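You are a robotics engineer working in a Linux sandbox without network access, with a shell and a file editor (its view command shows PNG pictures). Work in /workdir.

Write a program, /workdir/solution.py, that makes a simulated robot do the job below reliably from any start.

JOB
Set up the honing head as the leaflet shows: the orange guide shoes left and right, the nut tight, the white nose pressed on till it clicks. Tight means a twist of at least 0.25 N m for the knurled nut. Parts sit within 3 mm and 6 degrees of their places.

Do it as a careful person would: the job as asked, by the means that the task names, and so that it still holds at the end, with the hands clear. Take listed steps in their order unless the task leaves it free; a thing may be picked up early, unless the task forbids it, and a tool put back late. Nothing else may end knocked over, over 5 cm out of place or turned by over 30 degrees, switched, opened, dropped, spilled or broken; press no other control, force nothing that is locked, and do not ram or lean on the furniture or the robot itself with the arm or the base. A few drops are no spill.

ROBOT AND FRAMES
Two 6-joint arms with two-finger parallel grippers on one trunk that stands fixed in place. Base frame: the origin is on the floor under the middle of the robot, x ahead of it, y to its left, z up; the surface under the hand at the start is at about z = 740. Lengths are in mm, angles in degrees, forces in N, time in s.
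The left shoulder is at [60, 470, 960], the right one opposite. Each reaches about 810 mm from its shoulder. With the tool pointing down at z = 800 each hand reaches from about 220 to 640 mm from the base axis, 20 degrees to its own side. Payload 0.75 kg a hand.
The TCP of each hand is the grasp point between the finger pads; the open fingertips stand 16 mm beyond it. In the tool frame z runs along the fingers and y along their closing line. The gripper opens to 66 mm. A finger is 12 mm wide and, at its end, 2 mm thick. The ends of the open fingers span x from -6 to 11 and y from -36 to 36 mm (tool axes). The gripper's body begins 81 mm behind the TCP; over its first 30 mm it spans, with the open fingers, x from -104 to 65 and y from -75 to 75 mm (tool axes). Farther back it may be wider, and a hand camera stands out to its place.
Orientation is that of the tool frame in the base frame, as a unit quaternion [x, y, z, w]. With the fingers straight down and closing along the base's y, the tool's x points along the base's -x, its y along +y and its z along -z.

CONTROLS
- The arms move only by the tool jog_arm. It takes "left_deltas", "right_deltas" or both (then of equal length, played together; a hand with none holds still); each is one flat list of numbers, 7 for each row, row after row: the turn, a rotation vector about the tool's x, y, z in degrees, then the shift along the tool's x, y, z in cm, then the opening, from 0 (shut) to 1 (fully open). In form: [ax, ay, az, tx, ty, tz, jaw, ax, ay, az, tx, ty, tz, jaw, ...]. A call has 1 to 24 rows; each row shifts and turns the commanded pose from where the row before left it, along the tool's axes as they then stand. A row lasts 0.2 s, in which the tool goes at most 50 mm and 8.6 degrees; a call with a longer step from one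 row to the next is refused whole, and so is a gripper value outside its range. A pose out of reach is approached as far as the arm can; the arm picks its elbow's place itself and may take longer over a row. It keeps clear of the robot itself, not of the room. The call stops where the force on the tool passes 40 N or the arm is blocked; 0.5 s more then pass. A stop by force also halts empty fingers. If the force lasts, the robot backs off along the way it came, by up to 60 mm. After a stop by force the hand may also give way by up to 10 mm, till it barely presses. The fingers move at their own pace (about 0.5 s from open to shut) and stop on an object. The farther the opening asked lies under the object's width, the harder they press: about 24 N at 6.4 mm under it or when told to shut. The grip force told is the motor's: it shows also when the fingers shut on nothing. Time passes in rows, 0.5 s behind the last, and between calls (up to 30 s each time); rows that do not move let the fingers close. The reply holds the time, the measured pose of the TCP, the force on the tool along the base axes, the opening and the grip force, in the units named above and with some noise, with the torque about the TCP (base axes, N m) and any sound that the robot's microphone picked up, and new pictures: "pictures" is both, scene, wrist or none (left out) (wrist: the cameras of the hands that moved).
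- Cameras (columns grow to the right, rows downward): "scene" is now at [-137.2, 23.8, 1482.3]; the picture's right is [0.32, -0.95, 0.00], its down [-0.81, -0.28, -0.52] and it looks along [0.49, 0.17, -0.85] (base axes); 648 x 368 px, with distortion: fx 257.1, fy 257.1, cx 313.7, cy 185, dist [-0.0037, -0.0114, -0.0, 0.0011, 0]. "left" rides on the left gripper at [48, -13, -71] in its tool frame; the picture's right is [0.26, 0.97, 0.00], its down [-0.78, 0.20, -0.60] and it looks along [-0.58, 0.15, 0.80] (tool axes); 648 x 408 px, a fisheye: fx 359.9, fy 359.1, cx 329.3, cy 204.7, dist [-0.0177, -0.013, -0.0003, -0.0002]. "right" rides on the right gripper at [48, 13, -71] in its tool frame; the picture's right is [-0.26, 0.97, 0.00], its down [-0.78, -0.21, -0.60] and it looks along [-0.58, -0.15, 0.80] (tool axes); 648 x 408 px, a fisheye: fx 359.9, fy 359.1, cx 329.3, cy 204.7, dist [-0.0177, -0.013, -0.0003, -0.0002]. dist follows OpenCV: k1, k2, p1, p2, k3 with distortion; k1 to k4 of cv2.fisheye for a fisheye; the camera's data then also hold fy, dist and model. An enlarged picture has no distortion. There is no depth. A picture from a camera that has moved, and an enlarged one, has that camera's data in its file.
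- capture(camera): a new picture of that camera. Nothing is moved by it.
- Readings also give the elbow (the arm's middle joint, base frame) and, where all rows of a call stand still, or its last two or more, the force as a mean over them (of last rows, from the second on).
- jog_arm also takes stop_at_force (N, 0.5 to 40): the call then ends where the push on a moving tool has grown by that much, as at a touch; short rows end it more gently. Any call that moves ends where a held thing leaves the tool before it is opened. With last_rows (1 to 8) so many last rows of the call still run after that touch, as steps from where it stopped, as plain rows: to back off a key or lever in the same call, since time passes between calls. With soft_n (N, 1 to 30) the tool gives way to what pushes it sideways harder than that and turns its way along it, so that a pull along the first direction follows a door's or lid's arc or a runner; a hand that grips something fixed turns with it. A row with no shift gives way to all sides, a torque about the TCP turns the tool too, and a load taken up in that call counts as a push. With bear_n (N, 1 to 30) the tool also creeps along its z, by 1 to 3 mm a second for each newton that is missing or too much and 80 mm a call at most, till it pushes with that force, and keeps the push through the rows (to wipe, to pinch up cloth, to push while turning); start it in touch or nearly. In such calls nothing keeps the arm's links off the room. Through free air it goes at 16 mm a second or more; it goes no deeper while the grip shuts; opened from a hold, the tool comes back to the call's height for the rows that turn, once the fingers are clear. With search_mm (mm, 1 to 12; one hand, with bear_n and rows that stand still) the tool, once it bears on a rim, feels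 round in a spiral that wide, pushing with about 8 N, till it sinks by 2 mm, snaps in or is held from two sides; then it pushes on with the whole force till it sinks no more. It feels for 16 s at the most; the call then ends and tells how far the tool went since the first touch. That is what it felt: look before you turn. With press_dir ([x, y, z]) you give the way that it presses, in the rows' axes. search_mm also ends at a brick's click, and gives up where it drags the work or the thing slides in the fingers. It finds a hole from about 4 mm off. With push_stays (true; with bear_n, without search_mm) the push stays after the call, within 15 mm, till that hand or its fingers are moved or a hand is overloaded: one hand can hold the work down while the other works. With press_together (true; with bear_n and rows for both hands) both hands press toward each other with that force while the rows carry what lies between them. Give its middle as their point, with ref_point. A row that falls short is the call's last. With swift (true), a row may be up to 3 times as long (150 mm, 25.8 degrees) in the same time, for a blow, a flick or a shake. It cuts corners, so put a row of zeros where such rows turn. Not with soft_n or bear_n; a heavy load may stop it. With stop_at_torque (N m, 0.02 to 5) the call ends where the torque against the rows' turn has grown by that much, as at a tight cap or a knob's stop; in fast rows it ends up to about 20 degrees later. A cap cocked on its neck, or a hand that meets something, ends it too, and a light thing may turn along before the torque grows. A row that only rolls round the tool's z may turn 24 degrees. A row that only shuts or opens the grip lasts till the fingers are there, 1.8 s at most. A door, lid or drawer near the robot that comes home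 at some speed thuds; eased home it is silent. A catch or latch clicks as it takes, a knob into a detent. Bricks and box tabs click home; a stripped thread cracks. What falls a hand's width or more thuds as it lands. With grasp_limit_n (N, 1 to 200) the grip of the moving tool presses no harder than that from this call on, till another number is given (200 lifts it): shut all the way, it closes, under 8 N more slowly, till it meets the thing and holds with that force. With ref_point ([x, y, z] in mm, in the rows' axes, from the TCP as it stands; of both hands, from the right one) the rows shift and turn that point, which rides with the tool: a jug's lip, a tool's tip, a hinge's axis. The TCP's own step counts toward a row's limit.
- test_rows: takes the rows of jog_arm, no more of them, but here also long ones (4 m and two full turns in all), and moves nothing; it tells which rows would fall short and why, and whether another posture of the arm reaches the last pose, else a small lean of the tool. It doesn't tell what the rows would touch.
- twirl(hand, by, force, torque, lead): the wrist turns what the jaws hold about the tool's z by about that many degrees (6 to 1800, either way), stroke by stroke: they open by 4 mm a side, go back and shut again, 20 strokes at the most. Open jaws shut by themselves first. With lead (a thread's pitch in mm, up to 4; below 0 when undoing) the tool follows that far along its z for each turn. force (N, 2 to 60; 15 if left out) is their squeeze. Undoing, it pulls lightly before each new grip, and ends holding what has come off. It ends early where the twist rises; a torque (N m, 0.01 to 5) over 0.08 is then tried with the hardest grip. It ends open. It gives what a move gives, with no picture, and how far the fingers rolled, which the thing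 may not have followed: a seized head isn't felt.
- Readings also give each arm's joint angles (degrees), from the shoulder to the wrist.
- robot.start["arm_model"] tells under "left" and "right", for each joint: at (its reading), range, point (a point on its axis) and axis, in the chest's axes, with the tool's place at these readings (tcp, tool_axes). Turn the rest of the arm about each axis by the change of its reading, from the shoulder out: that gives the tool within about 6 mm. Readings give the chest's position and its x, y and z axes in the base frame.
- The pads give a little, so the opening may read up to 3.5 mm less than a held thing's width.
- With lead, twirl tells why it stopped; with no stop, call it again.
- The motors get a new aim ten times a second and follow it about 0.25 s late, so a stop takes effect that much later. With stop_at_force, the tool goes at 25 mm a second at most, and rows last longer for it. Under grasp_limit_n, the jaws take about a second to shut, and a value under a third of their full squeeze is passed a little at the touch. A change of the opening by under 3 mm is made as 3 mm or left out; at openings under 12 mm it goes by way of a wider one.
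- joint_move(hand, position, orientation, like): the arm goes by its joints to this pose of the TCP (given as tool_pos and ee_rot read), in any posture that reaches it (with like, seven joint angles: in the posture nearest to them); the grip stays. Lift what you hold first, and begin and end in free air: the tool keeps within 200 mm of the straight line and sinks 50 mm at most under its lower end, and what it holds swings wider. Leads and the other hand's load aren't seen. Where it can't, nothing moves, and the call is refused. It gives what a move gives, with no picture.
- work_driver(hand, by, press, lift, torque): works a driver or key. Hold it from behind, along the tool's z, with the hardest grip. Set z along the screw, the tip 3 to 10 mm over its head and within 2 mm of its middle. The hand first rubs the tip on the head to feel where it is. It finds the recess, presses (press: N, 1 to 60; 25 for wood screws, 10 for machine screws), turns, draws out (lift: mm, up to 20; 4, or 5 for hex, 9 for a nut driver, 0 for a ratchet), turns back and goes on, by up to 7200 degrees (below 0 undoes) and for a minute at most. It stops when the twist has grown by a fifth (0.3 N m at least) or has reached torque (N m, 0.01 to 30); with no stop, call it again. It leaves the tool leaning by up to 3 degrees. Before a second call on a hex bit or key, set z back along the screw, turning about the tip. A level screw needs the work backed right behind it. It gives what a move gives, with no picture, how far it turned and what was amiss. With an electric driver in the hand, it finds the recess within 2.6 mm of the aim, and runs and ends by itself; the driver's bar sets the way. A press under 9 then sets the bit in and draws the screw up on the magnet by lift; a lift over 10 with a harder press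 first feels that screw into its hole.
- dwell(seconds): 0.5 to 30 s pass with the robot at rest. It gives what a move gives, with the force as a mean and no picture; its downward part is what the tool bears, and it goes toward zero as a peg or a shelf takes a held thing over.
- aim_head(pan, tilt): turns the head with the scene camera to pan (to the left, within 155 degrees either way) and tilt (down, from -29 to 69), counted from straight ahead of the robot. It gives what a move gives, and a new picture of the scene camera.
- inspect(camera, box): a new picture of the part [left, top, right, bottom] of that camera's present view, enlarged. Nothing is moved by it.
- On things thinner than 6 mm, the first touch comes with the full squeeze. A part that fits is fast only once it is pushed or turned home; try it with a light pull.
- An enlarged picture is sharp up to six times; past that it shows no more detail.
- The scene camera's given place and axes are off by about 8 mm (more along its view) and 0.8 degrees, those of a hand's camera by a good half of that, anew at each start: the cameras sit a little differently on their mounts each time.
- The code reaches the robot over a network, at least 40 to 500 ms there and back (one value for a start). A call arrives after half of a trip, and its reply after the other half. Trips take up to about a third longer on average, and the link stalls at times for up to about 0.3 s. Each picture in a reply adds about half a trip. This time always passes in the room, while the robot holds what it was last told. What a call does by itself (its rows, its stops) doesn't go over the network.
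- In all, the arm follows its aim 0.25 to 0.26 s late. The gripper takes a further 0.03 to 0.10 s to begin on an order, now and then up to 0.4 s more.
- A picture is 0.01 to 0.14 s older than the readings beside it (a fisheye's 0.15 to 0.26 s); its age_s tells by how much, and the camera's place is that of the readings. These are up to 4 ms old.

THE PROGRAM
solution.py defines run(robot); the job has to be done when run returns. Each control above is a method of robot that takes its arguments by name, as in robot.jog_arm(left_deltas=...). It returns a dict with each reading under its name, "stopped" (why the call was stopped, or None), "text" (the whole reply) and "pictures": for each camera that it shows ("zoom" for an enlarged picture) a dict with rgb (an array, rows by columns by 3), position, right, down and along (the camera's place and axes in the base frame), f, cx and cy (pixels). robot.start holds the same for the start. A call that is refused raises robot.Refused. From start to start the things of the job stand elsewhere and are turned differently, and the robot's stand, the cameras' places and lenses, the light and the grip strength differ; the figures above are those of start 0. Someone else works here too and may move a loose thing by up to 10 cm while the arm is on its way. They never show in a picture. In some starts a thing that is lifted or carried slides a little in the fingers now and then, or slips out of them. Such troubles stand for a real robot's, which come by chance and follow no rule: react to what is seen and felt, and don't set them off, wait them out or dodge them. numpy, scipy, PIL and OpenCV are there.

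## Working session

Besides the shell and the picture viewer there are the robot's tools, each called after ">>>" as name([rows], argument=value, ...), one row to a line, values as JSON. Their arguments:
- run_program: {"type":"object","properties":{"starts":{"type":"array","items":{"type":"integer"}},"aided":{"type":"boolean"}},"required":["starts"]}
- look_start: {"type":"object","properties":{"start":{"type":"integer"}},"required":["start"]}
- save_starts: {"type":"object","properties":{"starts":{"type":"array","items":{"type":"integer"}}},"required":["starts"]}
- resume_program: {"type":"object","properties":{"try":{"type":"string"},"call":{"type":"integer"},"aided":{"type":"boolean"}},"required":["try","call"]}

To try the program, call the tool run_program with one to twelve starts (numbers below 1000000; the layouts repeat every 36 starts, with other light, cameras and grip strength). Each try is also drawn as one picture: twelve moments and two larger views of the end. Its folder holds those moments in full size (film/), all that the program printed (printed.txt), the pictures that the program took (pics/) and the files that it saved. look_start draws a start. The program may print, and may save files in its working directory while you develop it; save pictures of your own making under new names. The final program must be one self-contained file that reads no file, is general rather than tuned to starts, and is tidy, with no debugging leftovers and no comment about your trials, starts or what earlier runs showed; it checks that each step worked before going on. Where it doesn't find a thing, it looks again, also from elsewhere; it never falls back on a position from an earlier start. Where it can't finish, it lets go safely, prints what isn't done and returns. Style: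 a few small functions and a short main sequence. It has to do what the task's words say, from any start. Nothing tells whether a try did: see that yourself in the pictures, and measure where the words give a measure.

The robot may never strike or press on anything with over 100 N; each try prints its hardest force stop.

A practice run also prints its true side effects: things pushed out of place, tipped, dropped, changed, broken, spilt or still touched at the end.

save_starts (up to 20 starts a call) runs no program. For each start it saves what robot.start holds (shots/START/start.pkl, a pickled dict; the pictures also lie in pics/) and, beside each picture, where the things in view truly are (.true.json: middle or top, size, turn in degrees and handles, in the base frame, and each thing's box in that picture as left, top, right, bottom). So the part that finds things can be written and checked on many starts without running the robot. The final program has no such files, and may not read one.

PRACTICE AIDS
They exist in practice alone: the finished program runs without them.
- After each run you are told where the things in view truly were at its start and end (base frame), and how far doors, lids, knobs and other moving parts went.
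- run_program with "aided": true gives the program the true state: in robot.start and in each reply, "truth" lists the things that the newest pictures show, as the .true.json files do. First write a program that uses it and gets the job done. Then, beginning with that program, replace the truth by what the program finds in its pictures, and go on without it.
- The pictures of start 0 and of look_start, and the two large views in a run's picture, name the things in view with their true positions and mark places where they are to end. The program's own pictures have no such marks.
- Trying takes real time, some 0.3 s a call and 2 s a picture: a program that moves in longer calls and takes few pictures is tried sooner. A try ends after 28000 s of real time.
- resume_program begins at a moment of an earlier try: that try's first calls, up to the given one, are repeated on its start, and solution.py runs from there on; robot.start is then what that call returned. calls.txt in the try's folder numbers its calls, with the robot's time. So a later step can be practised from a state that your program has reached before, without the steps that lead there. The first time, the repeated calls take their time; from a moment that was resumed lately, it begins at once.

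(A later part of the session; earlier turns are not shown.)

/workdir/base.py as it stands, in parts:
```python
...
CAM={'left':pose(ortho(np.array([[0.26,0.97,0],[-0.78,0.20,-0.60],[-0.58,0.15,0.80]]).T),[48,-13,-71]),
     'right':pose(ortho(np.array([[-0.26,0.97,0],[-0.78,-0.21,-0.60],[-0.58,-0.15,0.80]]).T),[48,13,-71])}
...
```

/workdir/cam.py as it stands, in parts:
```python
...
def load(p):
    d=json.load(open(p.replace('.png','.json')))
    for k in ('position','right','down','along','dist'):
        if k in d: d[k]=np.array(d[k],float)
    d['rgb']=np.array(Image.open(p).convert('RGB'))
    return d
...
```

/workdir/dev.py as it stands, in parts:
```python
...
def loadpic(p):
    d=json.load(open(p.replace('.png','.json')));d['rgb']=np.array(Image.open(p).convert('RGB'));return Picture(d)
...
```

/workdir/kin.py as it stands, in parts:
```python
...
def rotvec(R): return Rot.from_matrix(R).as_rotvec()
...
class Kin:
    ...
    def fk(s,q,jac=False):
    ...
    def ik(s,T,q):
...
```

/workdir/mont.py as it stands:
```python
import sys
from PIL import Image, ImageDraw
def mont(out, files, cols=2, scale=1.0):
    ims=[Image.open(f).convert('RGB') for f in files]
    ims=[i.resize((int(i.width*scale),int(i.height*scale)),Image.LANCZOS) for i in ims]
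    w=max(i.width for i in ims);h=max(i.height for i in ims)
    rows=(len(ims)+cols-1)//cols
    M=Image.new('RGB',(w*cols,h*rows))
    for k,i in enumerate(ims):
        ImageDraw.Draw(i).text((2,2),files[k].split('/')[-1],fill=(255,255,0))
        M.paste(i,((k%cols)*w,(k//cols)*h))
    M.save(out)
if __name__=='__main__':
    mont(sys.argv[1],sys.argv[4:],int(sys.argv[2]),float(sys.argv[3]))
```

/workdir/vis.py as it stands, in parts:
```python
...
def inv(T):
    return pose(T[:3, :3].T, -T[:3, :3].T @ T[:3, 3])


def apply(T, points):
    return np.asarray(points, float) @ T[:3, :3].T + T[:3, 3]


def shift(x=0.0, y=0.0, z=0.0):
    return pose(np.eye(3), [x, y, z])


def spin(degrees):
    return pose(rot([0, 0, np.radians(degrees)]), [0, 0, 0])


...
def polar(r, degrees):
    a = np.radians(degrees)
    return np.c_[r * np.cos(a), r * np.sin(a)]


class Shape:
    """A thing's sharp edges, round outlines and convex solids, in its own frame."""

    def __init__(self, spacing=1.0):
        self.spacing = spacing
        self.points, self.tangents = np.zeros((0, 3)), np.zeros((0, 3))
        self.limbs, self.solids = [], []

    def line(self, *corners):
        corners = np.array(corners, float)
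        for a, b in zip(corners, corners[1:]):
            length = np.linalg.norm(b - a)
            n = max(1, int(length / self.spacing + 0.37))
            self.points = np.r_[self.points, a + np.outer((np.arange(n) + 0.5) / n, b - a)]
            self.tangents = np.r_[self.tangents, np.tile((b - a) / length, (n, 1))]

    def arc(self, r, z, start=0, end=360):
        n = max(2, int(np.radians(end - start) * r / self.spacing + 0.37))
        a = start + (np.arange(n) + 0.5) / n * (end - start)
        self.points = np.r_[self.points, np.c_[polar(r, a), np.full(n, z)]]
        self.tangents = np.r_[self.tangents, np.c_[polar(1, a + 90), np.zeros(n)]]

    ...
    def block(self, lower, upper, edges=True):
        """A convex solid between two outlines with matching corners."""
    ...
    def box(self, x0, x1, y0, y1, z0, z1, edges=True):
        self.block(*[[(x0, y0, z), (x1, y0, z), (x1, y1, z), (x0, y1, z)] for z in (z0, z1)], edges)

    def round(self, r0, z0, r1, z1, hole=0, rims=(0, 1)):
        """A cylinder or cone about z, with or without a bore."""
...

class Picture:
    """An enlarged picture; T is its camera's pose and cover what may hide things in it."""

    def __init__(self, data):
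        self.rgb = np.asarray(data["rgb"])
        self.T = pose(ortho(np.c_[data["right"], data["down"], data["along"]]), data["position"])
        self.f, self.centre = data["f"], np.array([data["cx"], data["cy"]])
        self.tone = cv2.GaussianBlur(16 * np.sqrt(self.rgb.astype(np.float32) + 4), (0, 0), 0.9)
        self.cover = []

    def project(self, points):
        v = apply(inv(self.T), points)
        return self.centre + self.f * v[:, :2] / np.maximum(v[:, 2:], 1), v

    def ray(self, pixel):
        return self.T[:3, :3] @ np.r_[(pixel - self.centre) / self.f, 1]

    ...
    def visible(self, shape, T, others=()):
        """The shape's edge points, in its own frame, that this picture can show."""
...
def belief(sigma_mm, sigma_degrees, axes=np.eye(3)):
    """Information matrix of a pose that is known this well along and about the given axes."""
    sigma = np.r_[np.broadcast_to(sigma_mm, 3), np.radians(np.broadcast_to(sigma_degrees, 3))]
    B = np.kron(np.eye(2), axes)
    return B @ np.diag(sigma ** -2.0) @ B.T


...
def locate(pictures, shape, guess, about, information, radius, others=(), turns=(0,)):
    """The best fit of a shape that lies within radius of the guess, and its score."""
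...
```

```bash
cd /workdir && cat m5.py | head -40; cat > shapes.py <<'EOF'


BODY_TOP, NECK_TOP, FLANGE_TOP, SLOT_FOOT = 111.4, 133.7, 40.1, 51.4
STONE_RADIUS = 23.57


def stand_shape():
    """The bolted plate with the slotted body; the origin lies on the table, on the body's axis."""
    s = Shape(1.5)
    s.box(-44.1, 44.1, -60.1, 60.1, 0, 9.6)
    for x in (-34, 34):
        for y in (-49.1, 49.1):
            corners = polar(5.66, np.arange(0, 360, 60)) + [x, y]
            s.block(np.c_[corners, [9.6] * 6], np.c_[corners, [14.15] * 6])
    s.round(21.55, 9.6, 21.55, 34, rims=(0,))
    s.round(30.8, 34, 30.8, FLANGE_TOP)
    s.round(24.55, FLANGE_TOP, 24.55, BODY_TOP, rims=(0,))
    s.round(11.7, BODY_TOP, 11.7, NECK_TOP - 1, rims=(1,))
    s.arc(8.35, NECK_TOP - 0.8)
    half = np.array([(24.3, 3.45, 52), (24.3, 3.45, BODY_TOP), (18.6, 3.45, BODY_TOP),
                     (18.6, 5.42, BODY_TOP), (13.55, 5.42, BODY_TOP)])
    for angle in range(30, 360, 60):
        s.arc(24.55, BODY_TOP, angle + 8.1, angle + 51.9)
        s.line(*apply(spin(angle), np.r_[half, half[::-1] * [1, -1, 1]]))
    return s


def stone_shape():
    """A stone or shoe, standing on its origin, with its T-head toward +x."""
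    s = Shape()
    s.box(-9.35, -2.15, -5.8, 5.8, 0, 60)
    s.box(-2.15, 5.5, -2.93, 2.93, 0, 60)
    s.box(5.5, 9.5, -4.7, 4.7, 0, 60)
    return s


def rack_shape():
    s = Shape(1.5)
    s.box(-17.9, 17.9, -130, 130, 0, 20)
    for y in POCKETS:
        s.line(*[(a * 10.4, y + b * 6.9, 20) for a, b in ((1, 1), (1, -1), (-1, -1), (-1, 1), (1, 1))])
    return s


def ring_shape(outer, inner, height, chamfer):
    s = Shape()
    s.round(outer, 0, outer, height, hole=inner)
    for r, z in ((inner + chamfer, height), (inner, height - chamfer), (inner, chamfer)):
        s.arc(r, z)
    return s


def fingers_shape(width):
    """Both fingers; the origin lies midway between their tips."""
    s = Shape()
    for side in (-1, 1):
        tip, root = ([(x, side * (width / 2 + y), z) for x, y in ((x0, y0), (x1, y0), (x1, y1), (x0, y1))]
                     for x0, x1, y0, y1, z in ((-5, 5, 0, 1.65, 0), (-27.5, 15.8, 6, 27.6, -60)))
        s.block(tip, root, edges=False)
        s.line(root[0], *tip[:3], root[2])
    return s


POCKETS = np.arange(112.5, -113, -45)
STAND, STONE, RACK = stand_shape(), stone_shape(), rack_shape()
EOF
cat > m9.py <<'EOF'
exec(open('dev.py').read());exec(open('base.py').read())
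from scipy.optimize import least_squares
st=pickle.load(open('shots/3/start.pkl','rb'))
data={'left':[],'right':[]}
FULL=rack_shape()
for y in POCKETS:
    FULL.box(-9.35,-2.15,y-5.8,y+5.8,4,64);FULL.box(-2.15,5.5,y-2.93,y+2.93,4,64);FULL.box(5.5,9.5,y-4.7,y+4.7,4,64)
for side,S,G,ns in (('left',STAND,shift(550,50,740),(2,5,8,11,15)),('right',FULL,shift(580,-200,740),(36,38,41,43,46,48))):
    K=Kin(st,side)
    for n in ns:
        p=loadpic(f'runs/006_start3/pics/{n:03d}_zoom.png')
        about=np.array([550,50,820.]) if side=='left' else p.T[:3,3]+p.ray(np.array([324,324.]))/np.linalg.norm(p.ray(np.array([324,324.])))*160
        T,sc=locate([p],S,G,about,belief(15,4),20,turns=(-5,0,5))
        Tr=p.T@inv(CAM[side]);Tt=G@inv(T)@Tr
        q=K.ik(Tr,[40,45,60,0,60,0])[0]
        print(side,n,round(sc,2),Tt[:3,3]-Tr[:3,3],np.degrees(rotvec(Tt[:3,:3]@Tr[:3,:3].T)),np.degrees(rotvec(Tr[:3,:3].T@Tt[:3,:3])),q.round())
        if sc>.45:data[side].append((q,Tr,Tt))
    E=np.array([np.degrees(rotvec(Tt[:3,:3]@Tr[:3,:3].T)) for q,Tr,Tt in data[side]]).ravel()
    J=np.vstack([np.degrees(K.fk(q,True)[1][3:]) for q,_,_ in data[side]])
    x=np.linalg.lstsq(np.r_[J,np.eye(6)*.1],np.r_[E,np.zeros(6)],rcond=None)[0];print('joint',x,(E-J@x).reshape(-1,3))
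    P=np.array([Tt[:3,3]-Tr[:3,3] for q,Tr,Tt in data[side]]);print(P-np.array([K.fk(q,True)[1][:3]@x for q,_,_ in data[side]]))
EOF
python3 m9.py
```

```text
exec(open('dev.py').read())
import inspect
def ring(R=29.75,r=25,H=10,c=1.2,co=0.01):
    s=Shape(1.0);s.round(R,0,R,H-co,hole=r);s.arc(r+c,H);s.arc(r,H-c);s.arc(r,0.0);return s
def nose(R=13,h=16,r=6.5,H=26):
    s=Shape(1.0);s.round(R,0,R,h);s.round(R,h,r,H,rims=(1,));return s
def feed(a=18,b=40,h=26,r=8.6):
    s=Shape(1.5);s.box(-a,a,-b,b,0,h);return s
def cone(a=18,b=42,h=26,R=7.8,z1=48,r=5,H=66,dy=22.3,dx=0):
    s=Shape(1.0);s.round(R,4,R,z1);s.round(r,z1,r,H);s.box(-a+dx,a+dx,dy-b,dy+b,0,h);return s
ims=[]
for ns,b,over,G,fix in (((24,),ring,{},shift(546,192,740),('R','co')),((26,),ring,dict(R=29,r=12.4,c=1.5,co=0.6),shift(423,218,740),('R','co')),((29,),ring,dict(R=19.6,r=12,H=13,c=1.2,co=.5),shift(418,13,740),('R','co')),((32,),nose,{},shift(420,-183,740),('R',)),((19,22),cone,{},shift(620,217.5,740),('H',))):
    D={k:v.default for k,v in inspect.signature(b).parameters.items()};D.update(over);S=b(**D)
    pics=[loadpic(f'runs/006_start3/pics/{n:03d}_zoom.png') for n in ns]
    V=[[p,locate([p],S,G,G[:3,3],belief(15,3),20,turns=(-3,0,3))[0]] for p in pics]
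    D=fitdims(b,D,[k for k in D if k not in fix],V,widths=(8,6,4,3,2,1.5,1,1) if b!=ring else (4,3,2,1.5,1,1))
    for p,T in V: print('   ',T[:3,3],np.degrees(rotvec(T[:3,:3])));ims.append(draw(p,[(b(**D),T)]))
sheet('v/a.png',ims,3,0.85)
left 2 0.81 [-2.92 -2.68  2.08] [-1.28 -1.4   1.62] [-0.18 -1.91 -1.61] [41. 46. 40.  0. 84.  2.]
left 5 0.77 [-4.24 -1.32  1.39] [-1.45 -1.62  1.71] [-0.34 -2.18 -1.67] [41. 54. 33. -0. 80.  1.]
left 8 0.79 [-0.5   0.05  2.8 ] [-0.44 -1.03  2.48] [-1.93 -0.57 -1.83] [ 28.  42.  66.  24.  61. -66.]
left 11 0.78 [-5.97 -5.    2.14] [-1.97 -0.44  0.71] [ 1.36 -0.44 -1.6 ] [ 55.  41.  69. -30.  56.  69.]
left 15 0.8 [-4.34 -1.87  4.47] [-1.66 -0.64  1.58] [-0.09 -1.57 -1.79] [43. 34. 91. -3. 23.  5.]
joint [-0.63  0.14  0.14 -0.04 -2.09  1.14] [[ 0.02 -0.14 -0.14]
 [-0.09 -0.41 -0.03]
 [ 0.09  0.07  0.01]
 [ 0.03  0.18  0.08]
 [ 0.04  0.28  0.09]]
[[-12.37  -3.24   3.18]
 [-13.79  -2.37   2.03]
 [-10.33  -3.59   4.01]
 [-12.56  -3.35   3.11]
 [-12.06  -2.91   2.95]]
right 36 0.77 [8.29 1.67 4.37] [ 1.94  2.85 -5.15] [ 0.19 -0.89  6.13] [ 26.  41.  77.  37.  42. -67.]
right 38 0.77 [ 7.67  0.62 -0.23] [ 2.09  1.05 -5.42] [-1.25 -0.76  5.72] [ 32.  50.  51.   3.  70. -14.]
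right 41 0.7 [ 6.61 -4.75  0.17] [ 2.33  0.68 -5.4 ] [-1.49  0.7   5.69] [33. 35. 69. -5. 68. 35.]
right 43 0.39 [9.93 2.84 3.59] [ 0.73  2.17 -3.92] [ 0.89 -0.76  4.38] [  -1.   46.   73.   44.   69. -110.]
right 46 0.79 [ 4.41  4.9  -4.02] [ 1.37 -0.7  -5.42] [-0.19 -1.38  5.46] [ 21.  49.  55.  -9.  80. -68.]
right 48 0.77 [-2.95  7.16 -0.45] [-0.2   0.35 -5.08] [ 1.02 -0.15  4.99] [  12.   63.   29.   11.   99. -137.]
joint [-0.04  0.06  0.06  1.33 -0.54  5.15] [[-0.1  -0.09  0.02]
 [ 0.15  0.08 -0.05]
 [ 0.24  0.34  0.02]
 [ 0.01  0.07 -0.07]
 [-0.42 -0.26  0.08]]
[[ 6.91 -0.36  3.32]
 [ 8.4  -3.48  0.25]
 [ 7.6  -8.81  1.25]
 [ 4.69  0.58 -2.32]
 [-3.6   2.8  -0.07]]
```

```bash
cd /workdir && mkdir -p old && cp kin.py base.py vis.py shapes.py dev.py old/ && python3 - <<'EOF'
import pickle,json
st=pickle.load(open('shots/3/start.pkl','rb'))
print(st.keys()); print({k:(v if k!='rgb' else v.shape) for k,v in st['pictures']['left'].items()}); print(st['arm_model']['left'])
print(open('shots/3/pics/000_scene.true.json').read()[:2500])
EOF
cat runs/009_start3/calls.txt | head -20
```

```text
dict_keys(['stopped', 'text', 't', 'left_tool_pos', 'left_ee_rot', 'left_wrist_force', 'left_moment', 'left_grip_width', 'left_grasp_force', 'left_joint angles', 'left_elbow', 'right_tool_pos', 'right_ee_rot', 'right_wrist_force', 'right_moment', 'right_grip_width', 'right_grasp_force', 'right_joint angles', 'right_elbow', 'chest position', 'chest axes', 'head pan, tilt', 'pictures', 'arm_model'])
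{'position': array([ 282.8,  112.8, 1080.6]), 'right': array([-0.2521,  0.9674,  0.0224]), 'down': array([0.7847, 0.1908, 0.5896]), 'along': array([ 0.5662,  0.1663, -0.8073]), 'f': 359.9, 'cx': 329.3, 'cy': 204.7, 'fy': 359.1, 'dist': array([-0.0177, -0.013 , -0.0003, -0.0002]), 'model': 'fisheye', 'age_s': 0.234, 'rgb': (408, 648, 3)}
{'at': [51.8, 16.36, 0.0, 77.97, 0.01, 86.99, 51.56], 'range': [[-175.0, 175.0], [-104.0, 70.0], [0.0, 0.0], [2.0, 178.0], [-175.0, 175.0], [-105.0, 126.0], [-175.0, 175.0]], 'point': [[60.0, 470.0, -48.0], [60.0, 470.0, 0.0], [60.0, 470.0, 0.0], [147.6, 358.7, 271.1], [270.9, 202.0, 256.0], [332.6, 123.6, 248.4], [331.1, 125.5, 143.7]], 'axis': [[0.0, 0.0, -1.0], [0.7859, 0.6184, 0.0], [0.0, 0.0, 0.0], [0.7859, 0.6184, 0.0], [-0.6166, 0.7836, 0.0755], [0.7859, 0.6184, -0.0002], [0.0144, -0.018, 0.9997]], 'slides': [False, False, False, False, False, False, False], 'tcp': [329.8, 127.2, 48.7], 'tool_axes': [[-0.9999, 0.0034, 0.0136], [0.0036, 0.9998, 0.0179], [-0.0136, 0.018, -0.9997]]}
{"time_s": 0.0, "things": [{"name": "lower keeper ring", "centre": [546.0, 192.0, 745.0], "size": [60.0, 59.0, 10.0], "yaw": -122.0, "tilt": 0, "foot_top_z": [740.0, 750.0], "box": [297, 232, 312, 246]}, {"name": "honing stone", "centre": [580.0, -88.0, 774.0], "size": [19.0, 12.0, 60.0], "yaw": 180.0, "tilt": 0, "foot_top_z": [744.0, 804.0], "box": [376, 231, 382, 243]}, {"name": "honing stone", "centre": [580.0, -133.0, 774.0], "size": [19.0, 12.0, 60.0], "yaw": 180.0, "tilt": 0, "foot_top_z": [744.0, 804.0], "box": [388, 233, 394, 245]}, {"name": "honing stone", "centre": [580.0, -178.0, 774.0], "size": [19.0, 12.0, 60.0], "yaw": 180.0, "tilt": 0, "foot_top_z": [744.0, 804.0]}, {"name": "honing stone", "centre": [580.0, -223.0, 774.0], "size": [19.0, 12.0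, 60.0], "yaw": 180.0, "tilt": 0, "foot_top_z": [744.0, 804.0], "box": [413, 237, 420, 249]}, {"name": "guide shoe", "centre": [580.0, -268.0, 774.0], "size": [19.0, 12.0, 60.0], "yaw": 180.0, "tilt": 0, "foot_top_z": [744.0, 804.0], "box": [426, 242, 433, 251]}, {"name": "guide shoe", "centre": [580.0, -313.0, 774.0], "size": [19.0, 12.0, 60.0], "yaw": 180.0, "tilt": 0, "foot_top_z": [744.0, 804.0]}, {"name": "return spring", "centre": [620.0, 262.0, 767.0], "size": [15.0, 15.0, 46.0], "yaw": -90.0, "tilt": 0, "foot_top_z": [744.0, 790.0]}, {"name": "feed cone", "centre": [620.0, 218.0, 775.0], "size": [16.0, 16.0, 62.0], "yaw": -90.0, "tilt": 0, "foot_top_z": [744.0, 806.0]}, {"name": "upper keeper ring", "centre": [423.0, 218.0, 745.0], "size": [58.0, 58.0, 10.0], "yaw": -77.0, "tilt": 0, "foot_top_z": [740.0, 750.0], "box": [280, 256, 297, 272]}, {"name": "knurled nut", "centre": [418.0, 13.0, 746.0], "size": [40.0, 40.0, 13.0], "yaw": -89.0, "tilt": 0, "foot_top_z": [740.0, 753.0], "box": [341, 269, 354, 281]}, {"name": "pilot nose", "centre": [420.0, -183.0, 753.0], "size": [26.0, 26.0, 26.0], "yaw": -93.0, "tilt": 0, "foot_top_z": [740.0, 766.0], "box": [402, 279, 412, 290]}]}
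1 2.0 s jog_arm
2 4.0 s jog_arm
3 5.8 s jog_arm
4 5.8 s inspect
5 7.7 s jog_arm
6 7.7 s inspect
7 9.9 s jog_arm
8 10.0 s inspect
9 12.0 s jog_arm
10 12.1 s inspect
11 14.1 s jog_arm
12 14.2 s inspect
13 16.2 s jog_arm
14 16.3 s inspect
15 18.3 s jog_arm
16 18.4 s inspect
17 20.4 s jog_arm
18 20.5 s inspect
19 23.4 s jog_arm
20 26.1 s jog_arm
```

```bash
cd /workdir && python3 mont.py v/a.png 4 0.62 runs/006_start3/pics/{015,016,019,022,024,026,029,032,036,038,043,046}_zoom.png
```

```text
(no output)
```

View /workdir/v/a.png

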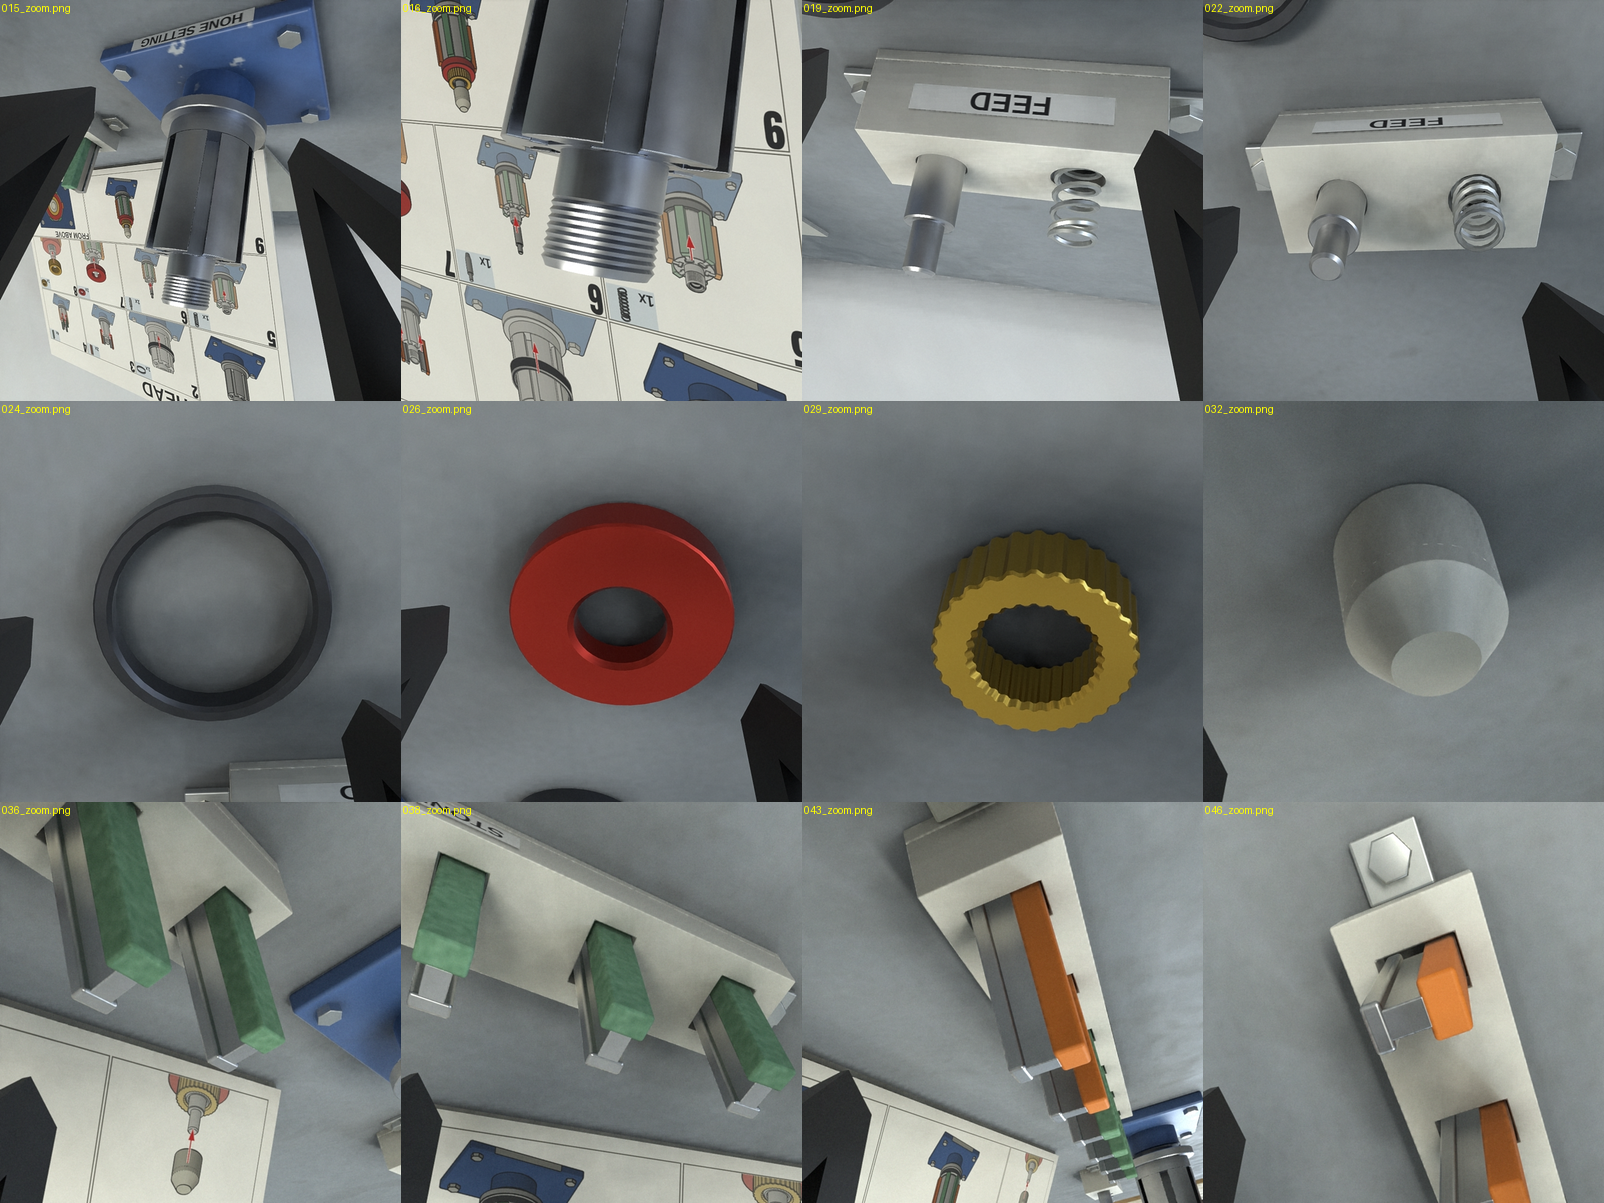

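```bash
cd /workdir && cat > kin.py <<'EOF'
import cv2
import numpy as np
from scipy.spatial import ConvexHull
from scipy.spatial.transform import Rotation


def rot(vector):
    return Rotation.from_rotvec(vector).as_matrix()


def rotvec(R):
    return Rotation.from_matrix(R).as_rotvec()


def ortho(M):
    u, _, v = np.linalg.svd(M)
    return u @ v


def pose(R, position):
    T = np.eye(4)
    T[:3, :3], T[:3, 3] = R, position
    return T


def inv(T):
    return pose(T[:3, :3].T, -T[:3, :3].T @ T[:3, 3])


def apply(T, points):
    return np.asarray(points, float) @ T[:3, :3].T + T[:3, 3]


def shift(x=0.0, y=0.0, z=0.0):
    return pose(np.eye(3), [x, y, z])


def spin(degrees):
    return pose(rot([0, 0, np.radians(degrees)]), [0, 0, 0])


def twist(x, about):
    """The motion that shifts by x[:3] and turns by x[3:] about a point."""
    R = rot(x[3:])
    return pose(R, about + x[:3] - R @ about)


def moved(T, x):
    return twist(x, T[:3, 3]) @ T


def gap(A, B):
    """The shift and turn that take pose A to pose B."""
    return np.r_[B[:3, 3] - A[:3, 3], rotvec(B[:3, :3] @ A[:3, :3].T)]


def polar(r, degrees):
    a = np.radians(degrees)
    return np.c_[r * np.cos(a), r * np.sin(a)]


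def heading(v):
    return np.degrees(np.arctan2(v[1], v[0]))


def lean(T):
    return np.degrees(np.arccos(np.clip(T[2, 2], -1, 1)))


def aim(azimuth, tilt, position=(0, 0, 0)):
    """A hand that points down, tilted toward the azimuth, and closes across it."""
    return shift(*position) @ spin(azimuth) @ pose(rot([0, np.radians(180 - tilt), 0]), [0, 0, 0])


def size(v):
    return np.linalg.norm(v)
EOF
python3 - <<'EOF'
s=open('/workdir/vis.py').read()
s='\n\n'+s[s.index('class Shape'):]
open('/workdir/vis.py','w').write(s)
EOF
cat >> shapes.py <<'EOF'
EOF
cat > arm.py <<'EOF'


class Trouble(Exception):
    """A step didn't work."""


class Arm:
    """One arm. Poses are true poses of the hand: the point midway between the fingertips."""

    JOINTS = [0, 1, 3, 4, 5, 6]

    def __init__(self, robot, side):
        self.robot, self.side = robot, side
        model, chest = robot.start["arm_model"][side], np.array(robot.start["chest position"])
        self.rest = np.array(model["at"])[self.JOINTS]
        self.limits = np.array(model["range"])[self.JOINTS]
        self.points = np.array(model["point"])[self.JOINTS] + chest
        self.axes = np.array(model["axis"])[self.JOINTS]
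        self.tool = pose(ortho(np.array(model["tool_axes"]).T), model["tcp"] + chest)
        self.shoulder = self.points[1]
        self.note(robot.start)
        self.lens = robot.start["pictures"][side]
        self.wrist = inv(camera_pose(self.lens)) @ self.read
        self.mount = shift(z=16)
        self.command, self.jaw = self.read, 66.0
        self.bias = np.zeros(12)
        self.doubt = np.diag(np.r_[np.radians([1, 1, 1, 2, 2.5, 4]), 6, 6, 6, np.radians([1, 1, 1])] ** 2)
        self.last_sight = self.read

    def note(self, reply):
        self.reply = reply
        self.read = pose(Rotation.from_quat(reply[self.side + "_ee_rot"]).as_matrix(),
                         reply[self.side + "_tool_pos"])
        self.joints = np.array(reply[self.side + "_joint angles"])[self.JOINTS]
        self.width = reply[self.side + "_grip_width"]

    def forward(self, joints):
        """The hand's pose by the arm's model, and how it changes with each joint."""
        T, axes, points = np.eye(4), [], []
        for axis, point, angle in zip(self.axes, self.points, np.radians(joints - self.rest)):
            axes.append(T[:3, :3] @ axis)
            points.append(apply(T, point))
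            T = T @ twist(np.r_[0, 0, 0, axis * angle], point)
        T = T @ self.tool @ self.mount
        return T, np.c_[np.cross(axes, T[:3, 3] - points), axes].T

    def solve(self, goal, joints):
        """Joint angles for a hand pose, and by how many degrees they keep off limits and singularities."""
        scale = np.array([1, 1, 1, 200, 200, 200])
        for _ in range(30):
            T, J = self.forward(joints)
            miss, J = gap(T, goal) * scale, J * scale[:, None]
            if size(miss) < 0.1:
                room = np.minimum(joints - self.limits[:, 0], self.limits[:, 1] - joints).min()
                return joints, min(room, joints[2] - 21, joints[4] - 8)
            step = np.degrees(np.linalg.solve(J.T @ J + 4 * np.eye(6), J.T @ miss))
            joints = np.clip(joints + step * min(1, 20 / np.abs(step).max()), *self.limits.T)
        return joints, -size(miss) - 20

    def slopes(self, joints):
        return np.c_[self.forward(joints)[1], np.eye(6)]

    @property
    def hand(self):
        return moved(self.read @ self.mount, self.slopes(self.joints) @ self.bias)

    def reading_for(self, goal):
        """What the motors read when the hand truly is at goal."""
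        joints = self.solve(goal, self.joints)[0]
        return moved(goal, -self.slopes(joints) @ self.bias) @ inv(self.mount)

    def jog(self, path, hold=0, **options):
        """Send the commanded tool through the given poses, a row each."""
        for first in range(0, len(path) + hold, 24):
            rows = []
            for T in (path + [(path or [self.command])[-1]] * hold)[first:first + 24]:
                step = gap(self.command, T)
                rows += [*np.degrees(step[3:] @ T[:3, :3]), *step[:3] @ T[:3, :3] / 10, self.jaw / 66]
                self.command = T
            self.note(self.robot.jog_arm(**{self.side + "_deltas": [float(x) for x in rows]}, **options))
            if self.reply["stopped"]:
                self.command = self.read
                break
        return self.reply

    def line(self, target, stride):
        way = gap(self.command, target)
        n = int(max(size(way[:3]) / stride, np.degrees(size(way[3:])) / 7)) + 1
        path = [moved(self.command, way * (i + 1) / n) for i in range(n)]
        joints = self.joints
        for T in path:
            joints, room = self.solve(T @ self.mount, joints)
            if room < -6:
                raise Trouble(f"the {self.side} hand can't reach {T[:3, 3].round()}")
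        return path

    def move(self, goal, stride=35, hold=1):
        """Go straight toward a pose through free air; the hand ends some millimetres off it."""
        self.jog(self.line(self.reading_for(goal), stride), hold)
        self.command = moved(self.command, 0.15 * gap(self.command, self.read))

    def nudge(self, step, stride=10, hold=0, **options):
        step = np.r_[step, np.zeros(6 - len(step))]
        return self.jog(self.line(moved(self.command, step), stride), hold, **options)

    def settle(self, goal, across=1.0, height=1.5, degrees=1.5, point=(0, 0, 0)):
        """Work against the joints' friction till a point that rides with the hand is where goal has it."""
        before = np.zeros(3)
        for count in range(25):
            hand = self.hand
            turn = gap(hand, goal)[3:]
            miss = apply(goal, point) - apply(hand, point)
            crooked = count < 4 and np.degrees(size(turn)) > degrees
            if size(miss[:2]) < across and abs(miss[2]) < height and not crooked:
                return True
            stuck = (miss * before > 0) & (np.abs(miss) > 0.7 * np.abs(before))
            stuck &= np.abs(miss) > 0.6 * np.array([across, across, height])
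            step = miss + stuck * np.sign(miss) * [across, across, height]
            if crooked:
                step = np.r_[step - np.cross(turn, apply(hand, point) - self.command[:3, 3]), turn]
            before = miss
            self.nudge(step)
        return False

    def grip(self, width, force=200):
        self.jaw = width
        self.jog([], 1, grasp_limit_n=force)

    def picture(self, centre, span):
        """An enlarged picture of what lies within span (mm) round a point."""
        v = apply(self.wrist @ self.mount @ inv(self.hand), centre)
        f, off = self.lens["f"], max(size(v[:2]), 1e-6)
        pixel = [self.lens["cx"], self.lens["cy"]] + f * np.arctan2(off, v[2]) * v[:2] / off
        half = np.clip(f * np.arctan(span / 2 / size(v)), 54, 204)
        pixel = np.clip(pixel, 0.5 * half, np.array([648, 408]) - 0.5 * half)
        box = np.clip(np.r_[pixel - half, pixel + half], 0, [648, 408] * 2)
        picture = Picture(self.robot.inspect(camera=self.side, box=[int(x) for x in box])["pictures"]["zoom"])
        self.read = picture.T @ self.wrist
        picture.T = self.hand @ inv(self.wrist @ self.mount)
        picture.cover = [(fingers_shape(self.width), self.hand)]
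        return picture

    def calibrate(self):
        """Find where the fingertips are as the camera sees them."""
        self.grip(30)
        picture = self.picture(apply(self.hand, [0, 0, -10]), 75)
        (fingers, hand), picture.cover = picture.cover[0], []
        seen, score = locate([picture], fingers, hand, hand[:3, 3], belief(6, 0.5), 16)
        if score < 0.6:
            raise Trouble(f"the {self.side} camera doesn't make out its fingers")
        self.mount = self.mount @ inv(hand) @ seen

    def sight(self, picture, shape, place, others=()):
        """Learn from a fixed thing in a new picture where the hand truly is; corrects the picture too."""
        way = gap(self.last_sight, self.read)
        far = min(1, size(way[:3]) / 250 + size(way[3:]) / 2 + 0.04)
        doubt = self.doubt + np.diag(np.r_[np.zeros(6), [8 * far] * 3, [np.radians(0.8 * far)] * 3] ** 2)
        H, hand = self.slopes(self.joints), self.hand
        spread = H @ doubt @ H.T
        radius, angle = (2.5 * np.sqrt(np.diag(spread)[k:k + 3].max()) for k in (0, 3))
        turns = (0, -4, 4, -8, 8) if angle > 0.08 else (0,)
        seen, score = locate([picture], shape, place, hand[:3, 3], np.linalg.inv(spread),
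                             np.clip(radius, 3, 35), others, turns)
        if score < 0.45:
            return False
        gain = doubt @ H.T @ np.linalg.inv(spread)
        self.bias = self.bias + gain @ gap(hand, place @ inv(seen) @ hand)
        self.doubt = doubt - gain @ (spread - np.linalg.inv(belief(0.3, 0.2))) @ gain.T
        self.last_sight = self.read
        change = place @ inv(seen)
        picture.T = change @ picture.T
        picture.cover[0] = (picture.cover[0][0], change @ hand)
        return True
EOF
python3 - <<'EOF'
s=open('/workdir/vis.py').read()
s=s.replace('''class Picture:''','''def camera_pose(data):
    return pose(ortho(np.c_[data["right"], data["down"], data["along"]]), data["position"])


class Picture:''').replace('''pose(ortho(np.c_[data["right"], data["down"], data["along"]]), data["position"])
        self.f''','''camera_pose(data)
        self.f''')
open('/workdir/vis.py','w').write(s)
EOF
cat > dbg.py <<'EOF'


import time, pickle, os
np.set_printoptions(precision=2, suppress=True, linewidth=200)
_locate, _count = locate, [0]
def overlay(pic, items):
    im = (255 * (pic.rgb / 255) ** 0.7).astype(np.uint8)
    for (shape, T, others), c in zip(items, [(255, 0, 255), (0, 255, 255), (255, 255, 0)] * 5):
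        P, _ = pic.visible(shape, T, others)
        for u in pic.project(apply(T, P))[0] if len(P) else []:
            cv2.circle(im, tuple(int(a) for a in np.round(u * 16)), 13, c, -1, cv2.LINE_AA, 4)
    return im
def locate(pictures, shape, guess, about, information, radius, others=(), turns=(0,)):
    t = time.process_time()
    T, score = _locate(pictures, shape, guess, about, information, radius, others, turns)
    _count[0] += 1
    name = next((k for k, v in globals().items() if v is shape), getattr(shape, 'name', '?'))
    print(f'  L{_count[0]} {name} s={score:.2f} r={radius:.0f} d={apply(T @ inv(guess), about) - about} w={np.degrees(gap(guess, T)[3:])} {time.process_time() - t:.1f}s')
    for k, pic in enumerate(pictures):
        cv2.imwrite(f'L{_count[0]:03d}{"abc"[k]}.jpg', overlay(pic, [(shape, T, others)])[..., ::-1], [1, 88])
    return T, score
_jog = Arm.jog
VERBOSE = [False]
CALLS = [0]
def jog(self, path, hold=0, **options):
    c = (path or [self.command])[-1]
    r = _jog(self, path, hold, **options)
    if r['stopped'] or VERBOSE[0]:
        lag = gap(c, self.read)
        print(f"    {self.side[0]} t={r['t']} at {self.hand[:3, 3]} lag {lag[:3].round(1)} {np.degrees(lag[3:]).round(1)} F {r[self.side + '_wrist_force']} w {self.width}", r['stopped'] or '')
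    return r
Arm.jog = jog
_settle = Arm.settle
def settle(self, goal, *a, **k):
    t = self.reply['t']; n = self.robot.n
    ok = _settle(self, goal, *a, **k)
    g = gap(self.hand, goal)
    print(f"  settle {self.side[0]} {ok} calls {self.robot.n - n} #{self.robot.n} miss {g[:3]} {np.degrees(g[3:]).round(1)} q {self.joints.round()}")
    return ok
Arm.settle = settle
class Counting:
    def __init__(s, robot): s._r = robot; s.n = 0; s.start = robot.start; s.Refused = robot.Refused; s.truth = {}
    def __getattr__(s, name):
        def f(**k):
            s.n += 1
            r = getattr(s._r, name)(**k); s.last = r
            return r
        return f
def truth(robot, name):
    t = robot.start['truth']
    return [x for x in (t if isinstance(t, list) else t['things']) if x['name'] == name]
EOF
cat > e6.py <<'EOF'


BLACK = ring_shape(29.75, 25, 10, 1.2)
def run(robot):
    robot = Counting(robot)
    L, R = Arm(robot, 'left'), Arm(robot, 'right')
    B = shift(550, 50, 740)
    L.move(aim(-10, 0, [300, 330, 880])); R.move(aim(10, 0, [300, -330, 880]))
    for A in (L, R):
        A.calibrate(); print(A.side, A.mount[:3, 3], np.degrees(rotvec(A.mount[:3, :3])), A.width, A.reply['text'])
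    L.jaw = 66
    L.move(aim(-40, 15, [490, 110, 910]))
    print(L.sight(L.picture([550, 50, 810], 170), STAND, B), L.bias)
    R.jaw = 66
    R.move(aim(60, 15, [440, -110, 910]))
    print(R.sight(R.picture([550, 50, 810], 170), STAND, B), R.bias)
    P = shift(546, 192, 740)
    G = aim(-25, 25, [0, 0, 3.5])
    L.move(P @ G @ shift(z=-150))
    for back in (70, 25):
        L.move(P @ G @ shift(z=-back))
        pic = L.picture(P[:3, 3], 100)
        T, s = locate([pic], BLACK, P, P[:3, 3], belief(10, 0.7), 20)
        P = shift(*T[:3, 3]); print(P[:3, 3])
    VERBOSE[0] = True
    L.settle(shift(z=14) @ P @ G, 0.7)
    pic = L.picture(P[:3, 3], 100)
    T, s = locate([pic], BLACK, P, P[:3, 3], belief(10, 0.7), 6)
    P = shift(*T[:3, 3]); print(P[:3, 3])
    L.settle(P @ G, 1, 1)
    pic = L.picture(P[:3, 3], 100)
    T, s = locate([pic], BLACK, P, P[:3, 3], belief(10, 0.7), 6)
    L.grip(0); print(L.reply['text'])
    held = inv(L.hand) @ T
    L.nudge([0, 0, 60], hold=1)
    pic = L.picture(apply(L.hand @ held, [0, 0, 5]), 90)
    T, s = locate([pic], BLACK, L.hand @ held, L.hand[:3, 3], belief(3, 4), 6)
    held = inv(L.hand) @ T; print('held', inv(held)[:3, 3], 'lean', lean(T))
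    L.move(shift(z=140) @ L.hand)
    goal = lambda z: B @ shift(z=z) @ spin(-10) @ inv(held)
    L.move(goal(165))
    for z in (150, 120, 115):
        L.settle(goal(z), 0.5, 1, 1, held[:3, 3])
        pic = R.picture([550, 50, 840], 130)
        pic.cover.append((fingers_shape(L.width), L.hand))
        R.sight(pic, STAND, B, [(BLACK, L.hand @ held)])
        T, s = locate([pic], BLACK, L.hand @ held, L.hand[:3, 3], belief(3, 2), 6, [(STAND, B)]); print('right sees', T[:3, 3], lean(T))
        pic = L.picture([550, 50, 840], 130)
        L.sight(pic, STAND, B, [(BLACK, L.hand @ held)])
        T, s = locate([pic], BLACK, L.hand @ held, L.hand[:3, 3], belief(1, 2), 3, [(STAND, B)]); print('left sees', T[:3, 3], lean(T))
        held = inv(L.hand) @ T
    L.settle(goal(114), 0.5, 1, 1, held[:3, 3])
    for i in range(12):
        L.nudge([0, 0, -4 if i < 6 else -8])
    L.picture([550, 50, 800], 130);R.picture([550, 50, 800], 130)
    L.grip(66)
    L.picture([550, 50, 800], 130);R.picture([550, 50, 800], 130)
    L.nudge([0, 0, 120])
    R.picture([550, 50, 800], 130)
EOF
cat > mk.sh <<'EOF'
#!/bin/bash
cd /workdir; cat kin.py vis.py shapes.py arm.py "${@:1:$#-1}" dbg.py "${@: -1}" > solution.py; python3 -c "import runpy;runpy.run_path('solution.py')"
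EOF
chmod +x mk.sh; ./mk.sh e6.py; python3 - <<'EOF'
exec(open('/workdir/kin.py').read())
print(aim(0,0).round(2), aim(30,20).round(2))
EOF
```

```text
[[-1.  0.  0.  0.]
 [ 0.  1.  0.  0.]
 [-0.  0. -1.  0.]
 [ 0.  0.  0.  1.]] [[-0.81 -0.5   0.3   0.  ]
 [-0.47  0.87  0.17  0.  ]
 [-0.34  0.   -0.94  0.  ]
 [ 0.    0.    0.    1.  ]]
```

>>> run_program(starts=[3])

```text
start 3: the program ran to its end; ended at 124 s after 140 calls; force stops 11, the hardest at 55 N; side effects: none; picture: runs/010_start3/film.png
truly, at the start (base frame, mm): lower keeper ring middle [546.0, 192.0, 745.0], turned -122.0 degrees; honing stone middle [580.0, -88.0, 774.0], turned 180.0 degrees; honing stone middle [580.0, -133.0, 774.0], turned 180.0 degrees; honing stone middle [580.0, -178.0, 774.0], turned 180.0 degrees; honing stone middle [580.0, -223.0, 774.0], turned 180.0 degrees; guide shoe middle [580.0, -268.0, 774.0], turned 180.0 degrees; guide shoe middle [580.0, -313.0, 774.0], turned 180.0 degrees; return spring middle [620.0, 262.0, 767.0], turned -90.0 degrees; feed cone middle [620.0, 218.0, 775.0], turned -90.0 degrees; upper keeper ring middle [423.0, 218.0, 745.0], turned -77.0 degrees; knurled nut middle [418.0, 13.0, 746.0], turned -89.0 degrees; pilot nose middle [420.0, -183.0, 753.0], turned -93.0 degrees
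truly, at the end (base frame, mm): lower keeper ring middle [529.0, 281.0, 745.0], turned -126.0 degrees; honing stone middle [580.0, -88.0, 774.0], turned 180.0 degrees; honing stone middle [580.0, -133.0, 774.0], turned 180.0 degrees; honing stone middle [580.0, -178.0, 774.0], turned 180.0 degrees; honing stone middle [580.0, -223.0, 774.0], turned 180.0 degrees; guide shoe middle [580.0, -268.0, 774.0], turned 180.0 degrees; guide shoe middle [580.0, -313.0, 774.0], turned 180.0 degrees; return spring middle [620.0, 262.0, 767.0], turned -90.0 degrees; feed cone middle [620.0, 218.0, 775.0], turned -90.0 degrees; upper keeper ring middle [423.0, 218.0, 745.0], turned -77.0 degrees; knurled nut middle [418.0, 13.0, 746.0], turned -89.0 degrees; pilot nose middle [420.0, -183.0, 753.0], turned -93.0 degrees; leaflet middle [763.0, -141.0, 873.0], turned -82.0 degrees
] F [2.8, -2.4, 28.5] w 0.0 
    l t=101.1 at [555.17  43.27 873.06] lag [ 22.1 -18.4  67.5] [-5.6 -6.4 -0.3] F [5.0, -3.2, 30.8] w 0.0 
    l t=101.9 at [555.21  43.34 873.06] lag [ 25.5 -20.4  73.6] [-6.2 -7.1 -0.1] F [4.7, -4.1, 33.6] w 0.0 
    l t=102.7 at [555.04  43.02 873.4 ] lag [ 28.9 -22.8  79.9] [-6.9 -7.9 -0.3] F [7.5, -6.6, 36.2] w 0.0 
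    l t=103.5 at [555.08  43.08 873.3 ] lag [ 32.4 -25.4  86.1] [-7.4 -8.6 -0.3] F [6.7, -6.1, 38.9] w 0.0 
  settle l False calls 25 #121 miss [-0.76  0.12 -6.89] [ 9.7 11.2  0.6] q [41. 41. 71. -5. 29.  7.]
    l t=104.4 at [554.63  42.98 873.2 ] lag [ 32.  -25.5  90. ] [-7.5 -8.4 -0.2] F [-4.5, 3.8, 0.5] w 0.0 stopped in row 1 (left hand): the force on the tool passed its limit at 43 N (the readings are from after the stop); the commanded pose is now the measured one
    l t=105.2 at [554.73  42.98 873.3 ] lag [0.1 0.  4.1] [0. 0. 0.] F [-1.1, 1.2, 2.6] w 0.0 
    l t=106.0 at [555.07  42.72 873.45] lag [ 0.4 -0.2  8.2] [-0.2 -0.2 -0. ] F [-3.0, 1.9, 6.5] w 0.0 
    l t=106.8 at [555.19  42.61 873.38] lag [ 0.5 -0.3 12.1] [-0.2 -0.3 -0. ] F [-8.3, 8.0, 10.6] w 0.0 
    l t=107.6 at [555.3   42.46 873.22] lag [ 0.6 -0.4 15.9] [-0.4 -0.4 -0.1] F [-9.6, 7.9, 15.1] w 0.0 
    l t=108.4 at [555.64  42.34 873.07] lag [ 0.9 -0.5 19.7] [-0.4 -0.7 -0.2] F [-14.4, 11.4, 17.2] w 0.0 
    l t=109.2 at [555.9   42.19 872.97] lag [ 1.1 -0.6 27.5] [-0.7 -0.9 -0. ] F [-21.3, 16.3, 24.0] w 0.0 
    l t=110.1 at [555.4   42.67 873.27] lag [ 0.6 -0.1 35.8] [-0.9 -0.9  0.2] F [-6.4, 5.4, 3.0] w 0.0 stopped in row 1 (left hand): the force on the tool passed its limit at 54 N (the readings are from after the stop); the commanded pose is now the measured one
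    l t=110.9 at [555.38  42.64 873.38] lag [0.  0.  8.1] [-0.1  0.  -0. ] F [-7.0, 6.6, 6.0] w 0.0 
    l t=111.7 at [555.6   42.39 873.25] lag [ 0.2 -0.2 15.9] [-0.2 -0.2 -0.2] F [-12.6, 10.5, 14.4] w 0.0 
    l t=112.5 at [555.95  42.13 873.14] lag [ 0.5 -0.4 23.7] [-0.5 -0.5 -0.1] F [-19.4, 17.0, 20.8] w 0.0 
    l t=113.4 at [555.48  42.67 873.33] lag [ 0.   0.1 31.9] [-0.5 -0.5  0.2] F [-7.1, 5.3, 3.4] w 0.0 stopped in row 1 (left hand): the force on the tool passed its limit at 55 N (the readings are from after the stop); the commanded pose is now the measured one
    l t=120.2 at [555.85  45.05 874.84] lag [0.4 2.3 1.6] [0.2 0.3 0. ] F [-3.9, 4.5, 4.0] w 9.8 
    l t=123.6 at [552.97  43.04 978.4 ] lag [ -2.3  -0.3 -14.7] [ 0.8  0.9 -0.2] F [-1.6, -0.8, -4.4] w 66.0
```

```bash
cd /workdir/runs/010_start3 && head -60 printed.txt | cut -c1-330; ls; cd ../..; python3 mont.py v/a.png 4 0.62 runs/010_start3/L00[1-8]a.jpg
```

```text
  L1 ? s=0.99 r=16 d=[-1.51  0.4  -1.68] w=[-0.45 -0.9  -0.38] 0.0s
left [ 1.56  0.14 17.68] [ 0.28 -0.96  0.39] 30.0 t: 5.4
left_tool_pos: [297.0, 325.7, 895.5]
left_ee_rot: [0.088, 0.996, -0.006, -0.001]
left_wrist_force: [2.8, -3.6, -1.3]
left_mean force: [3.73, -2.99, -0.95]
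left_moment: [0.02, -0.04, 0.04]
left_grip_width: 30.0
left_grasp_force: 0.0
left_joint angles: [30.9, -5.8, 0.0, 130.1, 0.8, 55.4, 20.3]
left_elbow: [85.0, 455.0, 1264.0]
right_tool_pos: [296.7, -325.6, 898.9]
right_ee_rot: [-0.087, 0.996, 0.003, 0.0]
right_wrist_force: [3.7, 4.3, -1.3]
right_mean force: [3.76, 3.89, -0.33]
right_moment: [-0.14, 0.05, -0.05]
right_grip_width: 66.0
right_grasp_force: 0.1
right_joint angles: [31.2, -6.2, 0.0, 129.8, 0.4, 56.3, 21.0]
right_elbow: [83.0, -455.9, 1265.0]
left joints allow a turn about the tool's z of: [190.0, -150.0]
chest position: [0.1, 0.1, 959.9]
chest axes: [[1.0, 0.0, 0.0], [0.0, 1.0, 0.0], [0.0, 0.0, 1.0]]
head pan, tilt: [10.8, 37.1]
  L2 ? s=0.98 r=16 d=[-9.56  4.14  2.12] w=[ 0.12 -1.13  0.34] 0.0s
right [ 8.69  5.75 13.93] [ 0.08 -1.13 -0.35] 30.0 t: 6.5
left_tool_pos: [296.9, 325.8, 895.4]
left_ee_rot: [0.088, 0.996, -0.006, -0.001]
left_wrist_force: [2.5, -2.7, -0.5]
left_mean force: [3.53, -3.06, -0.91]
left_moment: [0.01, -0.04, 0.05]
left_grip_width: 30.0
left_grasp_force: 0.1
left_joint angles: [30.9, -5.8, 0.0, 130.2, 0.8, 55.4, 20.3]
left_elbow: [85.0, 455.0, 1264.0]
right_tool_pos: [296.4, -326.2, 898.7]
right_ee_rot: [-0.088, 0.996, 0.003, 0.0]
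right_wrist_force: [2.3, 2.4, -1.1]
right_mean force: [3.46, 3.5, -0.72]
right_moment: [-0.1, -0.01, -0.06]
right_grip_width: 30.0
right_grasp_force: 0.1
right_joint angles: [31.1, -6.2, 0.0, 129.9, 0.4, 56.3, 20.8]
right_elbow: [83.0, -455.9, 1265.0]
right joints allow a turn about the tool's z of: [150.0, -190.0]
chest position: [0.1, 0.1, 959.9]
chest axes: [[1.0, 0.0, 0.0], [0.0, 1.0, 0.0], [0.0, 0.0, 1.0]]
head pan, tilt: [10.8, 37.1]
  L3 STAND s=0.78 r=35 d=[ 2.31  2.32 -3.26] w=[ 1.08  1.35 -1.91] 0.3s
True [ 0.   -0.   -0.   -0.   -0.02  0.03 -5.1   0.57 -0.33 -0.   -0.01  0.  ]
  L4 STAND s=0.73 r=35 d=[-5.19 -5.29 -2.14] w=[-1.8  -1.61  5.7 ] 0.3s
True [-0.01  0.   -0.    0.02 -0.01  0.08  4.41  2.27  0.77  0.    0.01 -0.01]
  L5 BLACK s=0.60 r=20 d=[ 1.21 -0.51  1.96] w=[ 0.96  0.48 -0.01] 0.1s
[547.21 191.49 741.96]
  L6 BLACK s=0.10 r=20 d=[ 3.24 -0.   10.95] w=[0.27 0.07 0.  ] 0.1s
[550.45 191.48 752.91]
    l t=18.0 at [553.07 195.15 769.69] lag [ 8.   8.  -1.5] [-0.2  0.   0.3] F [-7.7, 4.5, 2.1] w 66.0 
    l t=18.8 at [550.91 191.33 769.97] lag [ 8.6  7.8 -1.9] [-0.   0.1  0.4] F [-4.0, 3.7, 1.3] w 66.0 
  settle l True calls 2 #17 miss [-0.46  0.15  0.44] [-0.  -0.1 -0.3] q [30. 41. 85. -4. 32.  7.]
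  L7 BLACK s=0.08 r=6 d=[-0.24  1.88  0.61] w=[-0.05  0.16 -0.  ] 0.1s
L001a.jpg
L002a.jpg
L003a.jpg
L004a.jpg
L005a.jpg
L006a.jpg
L007a.jpg
L008a.jpg
L009a.jpg
L010a.jpg
L011a.jpg
L012a.jpg
L013a.jpg
L014a.jpg
L015a.jpg
L016a.jpg
L017a.jpg
L018a.jpg
L019a.jpg
L020a.jpg
L021a.jpg
calls.txt
film
film.png
pics
printed.txt
solution.py
```

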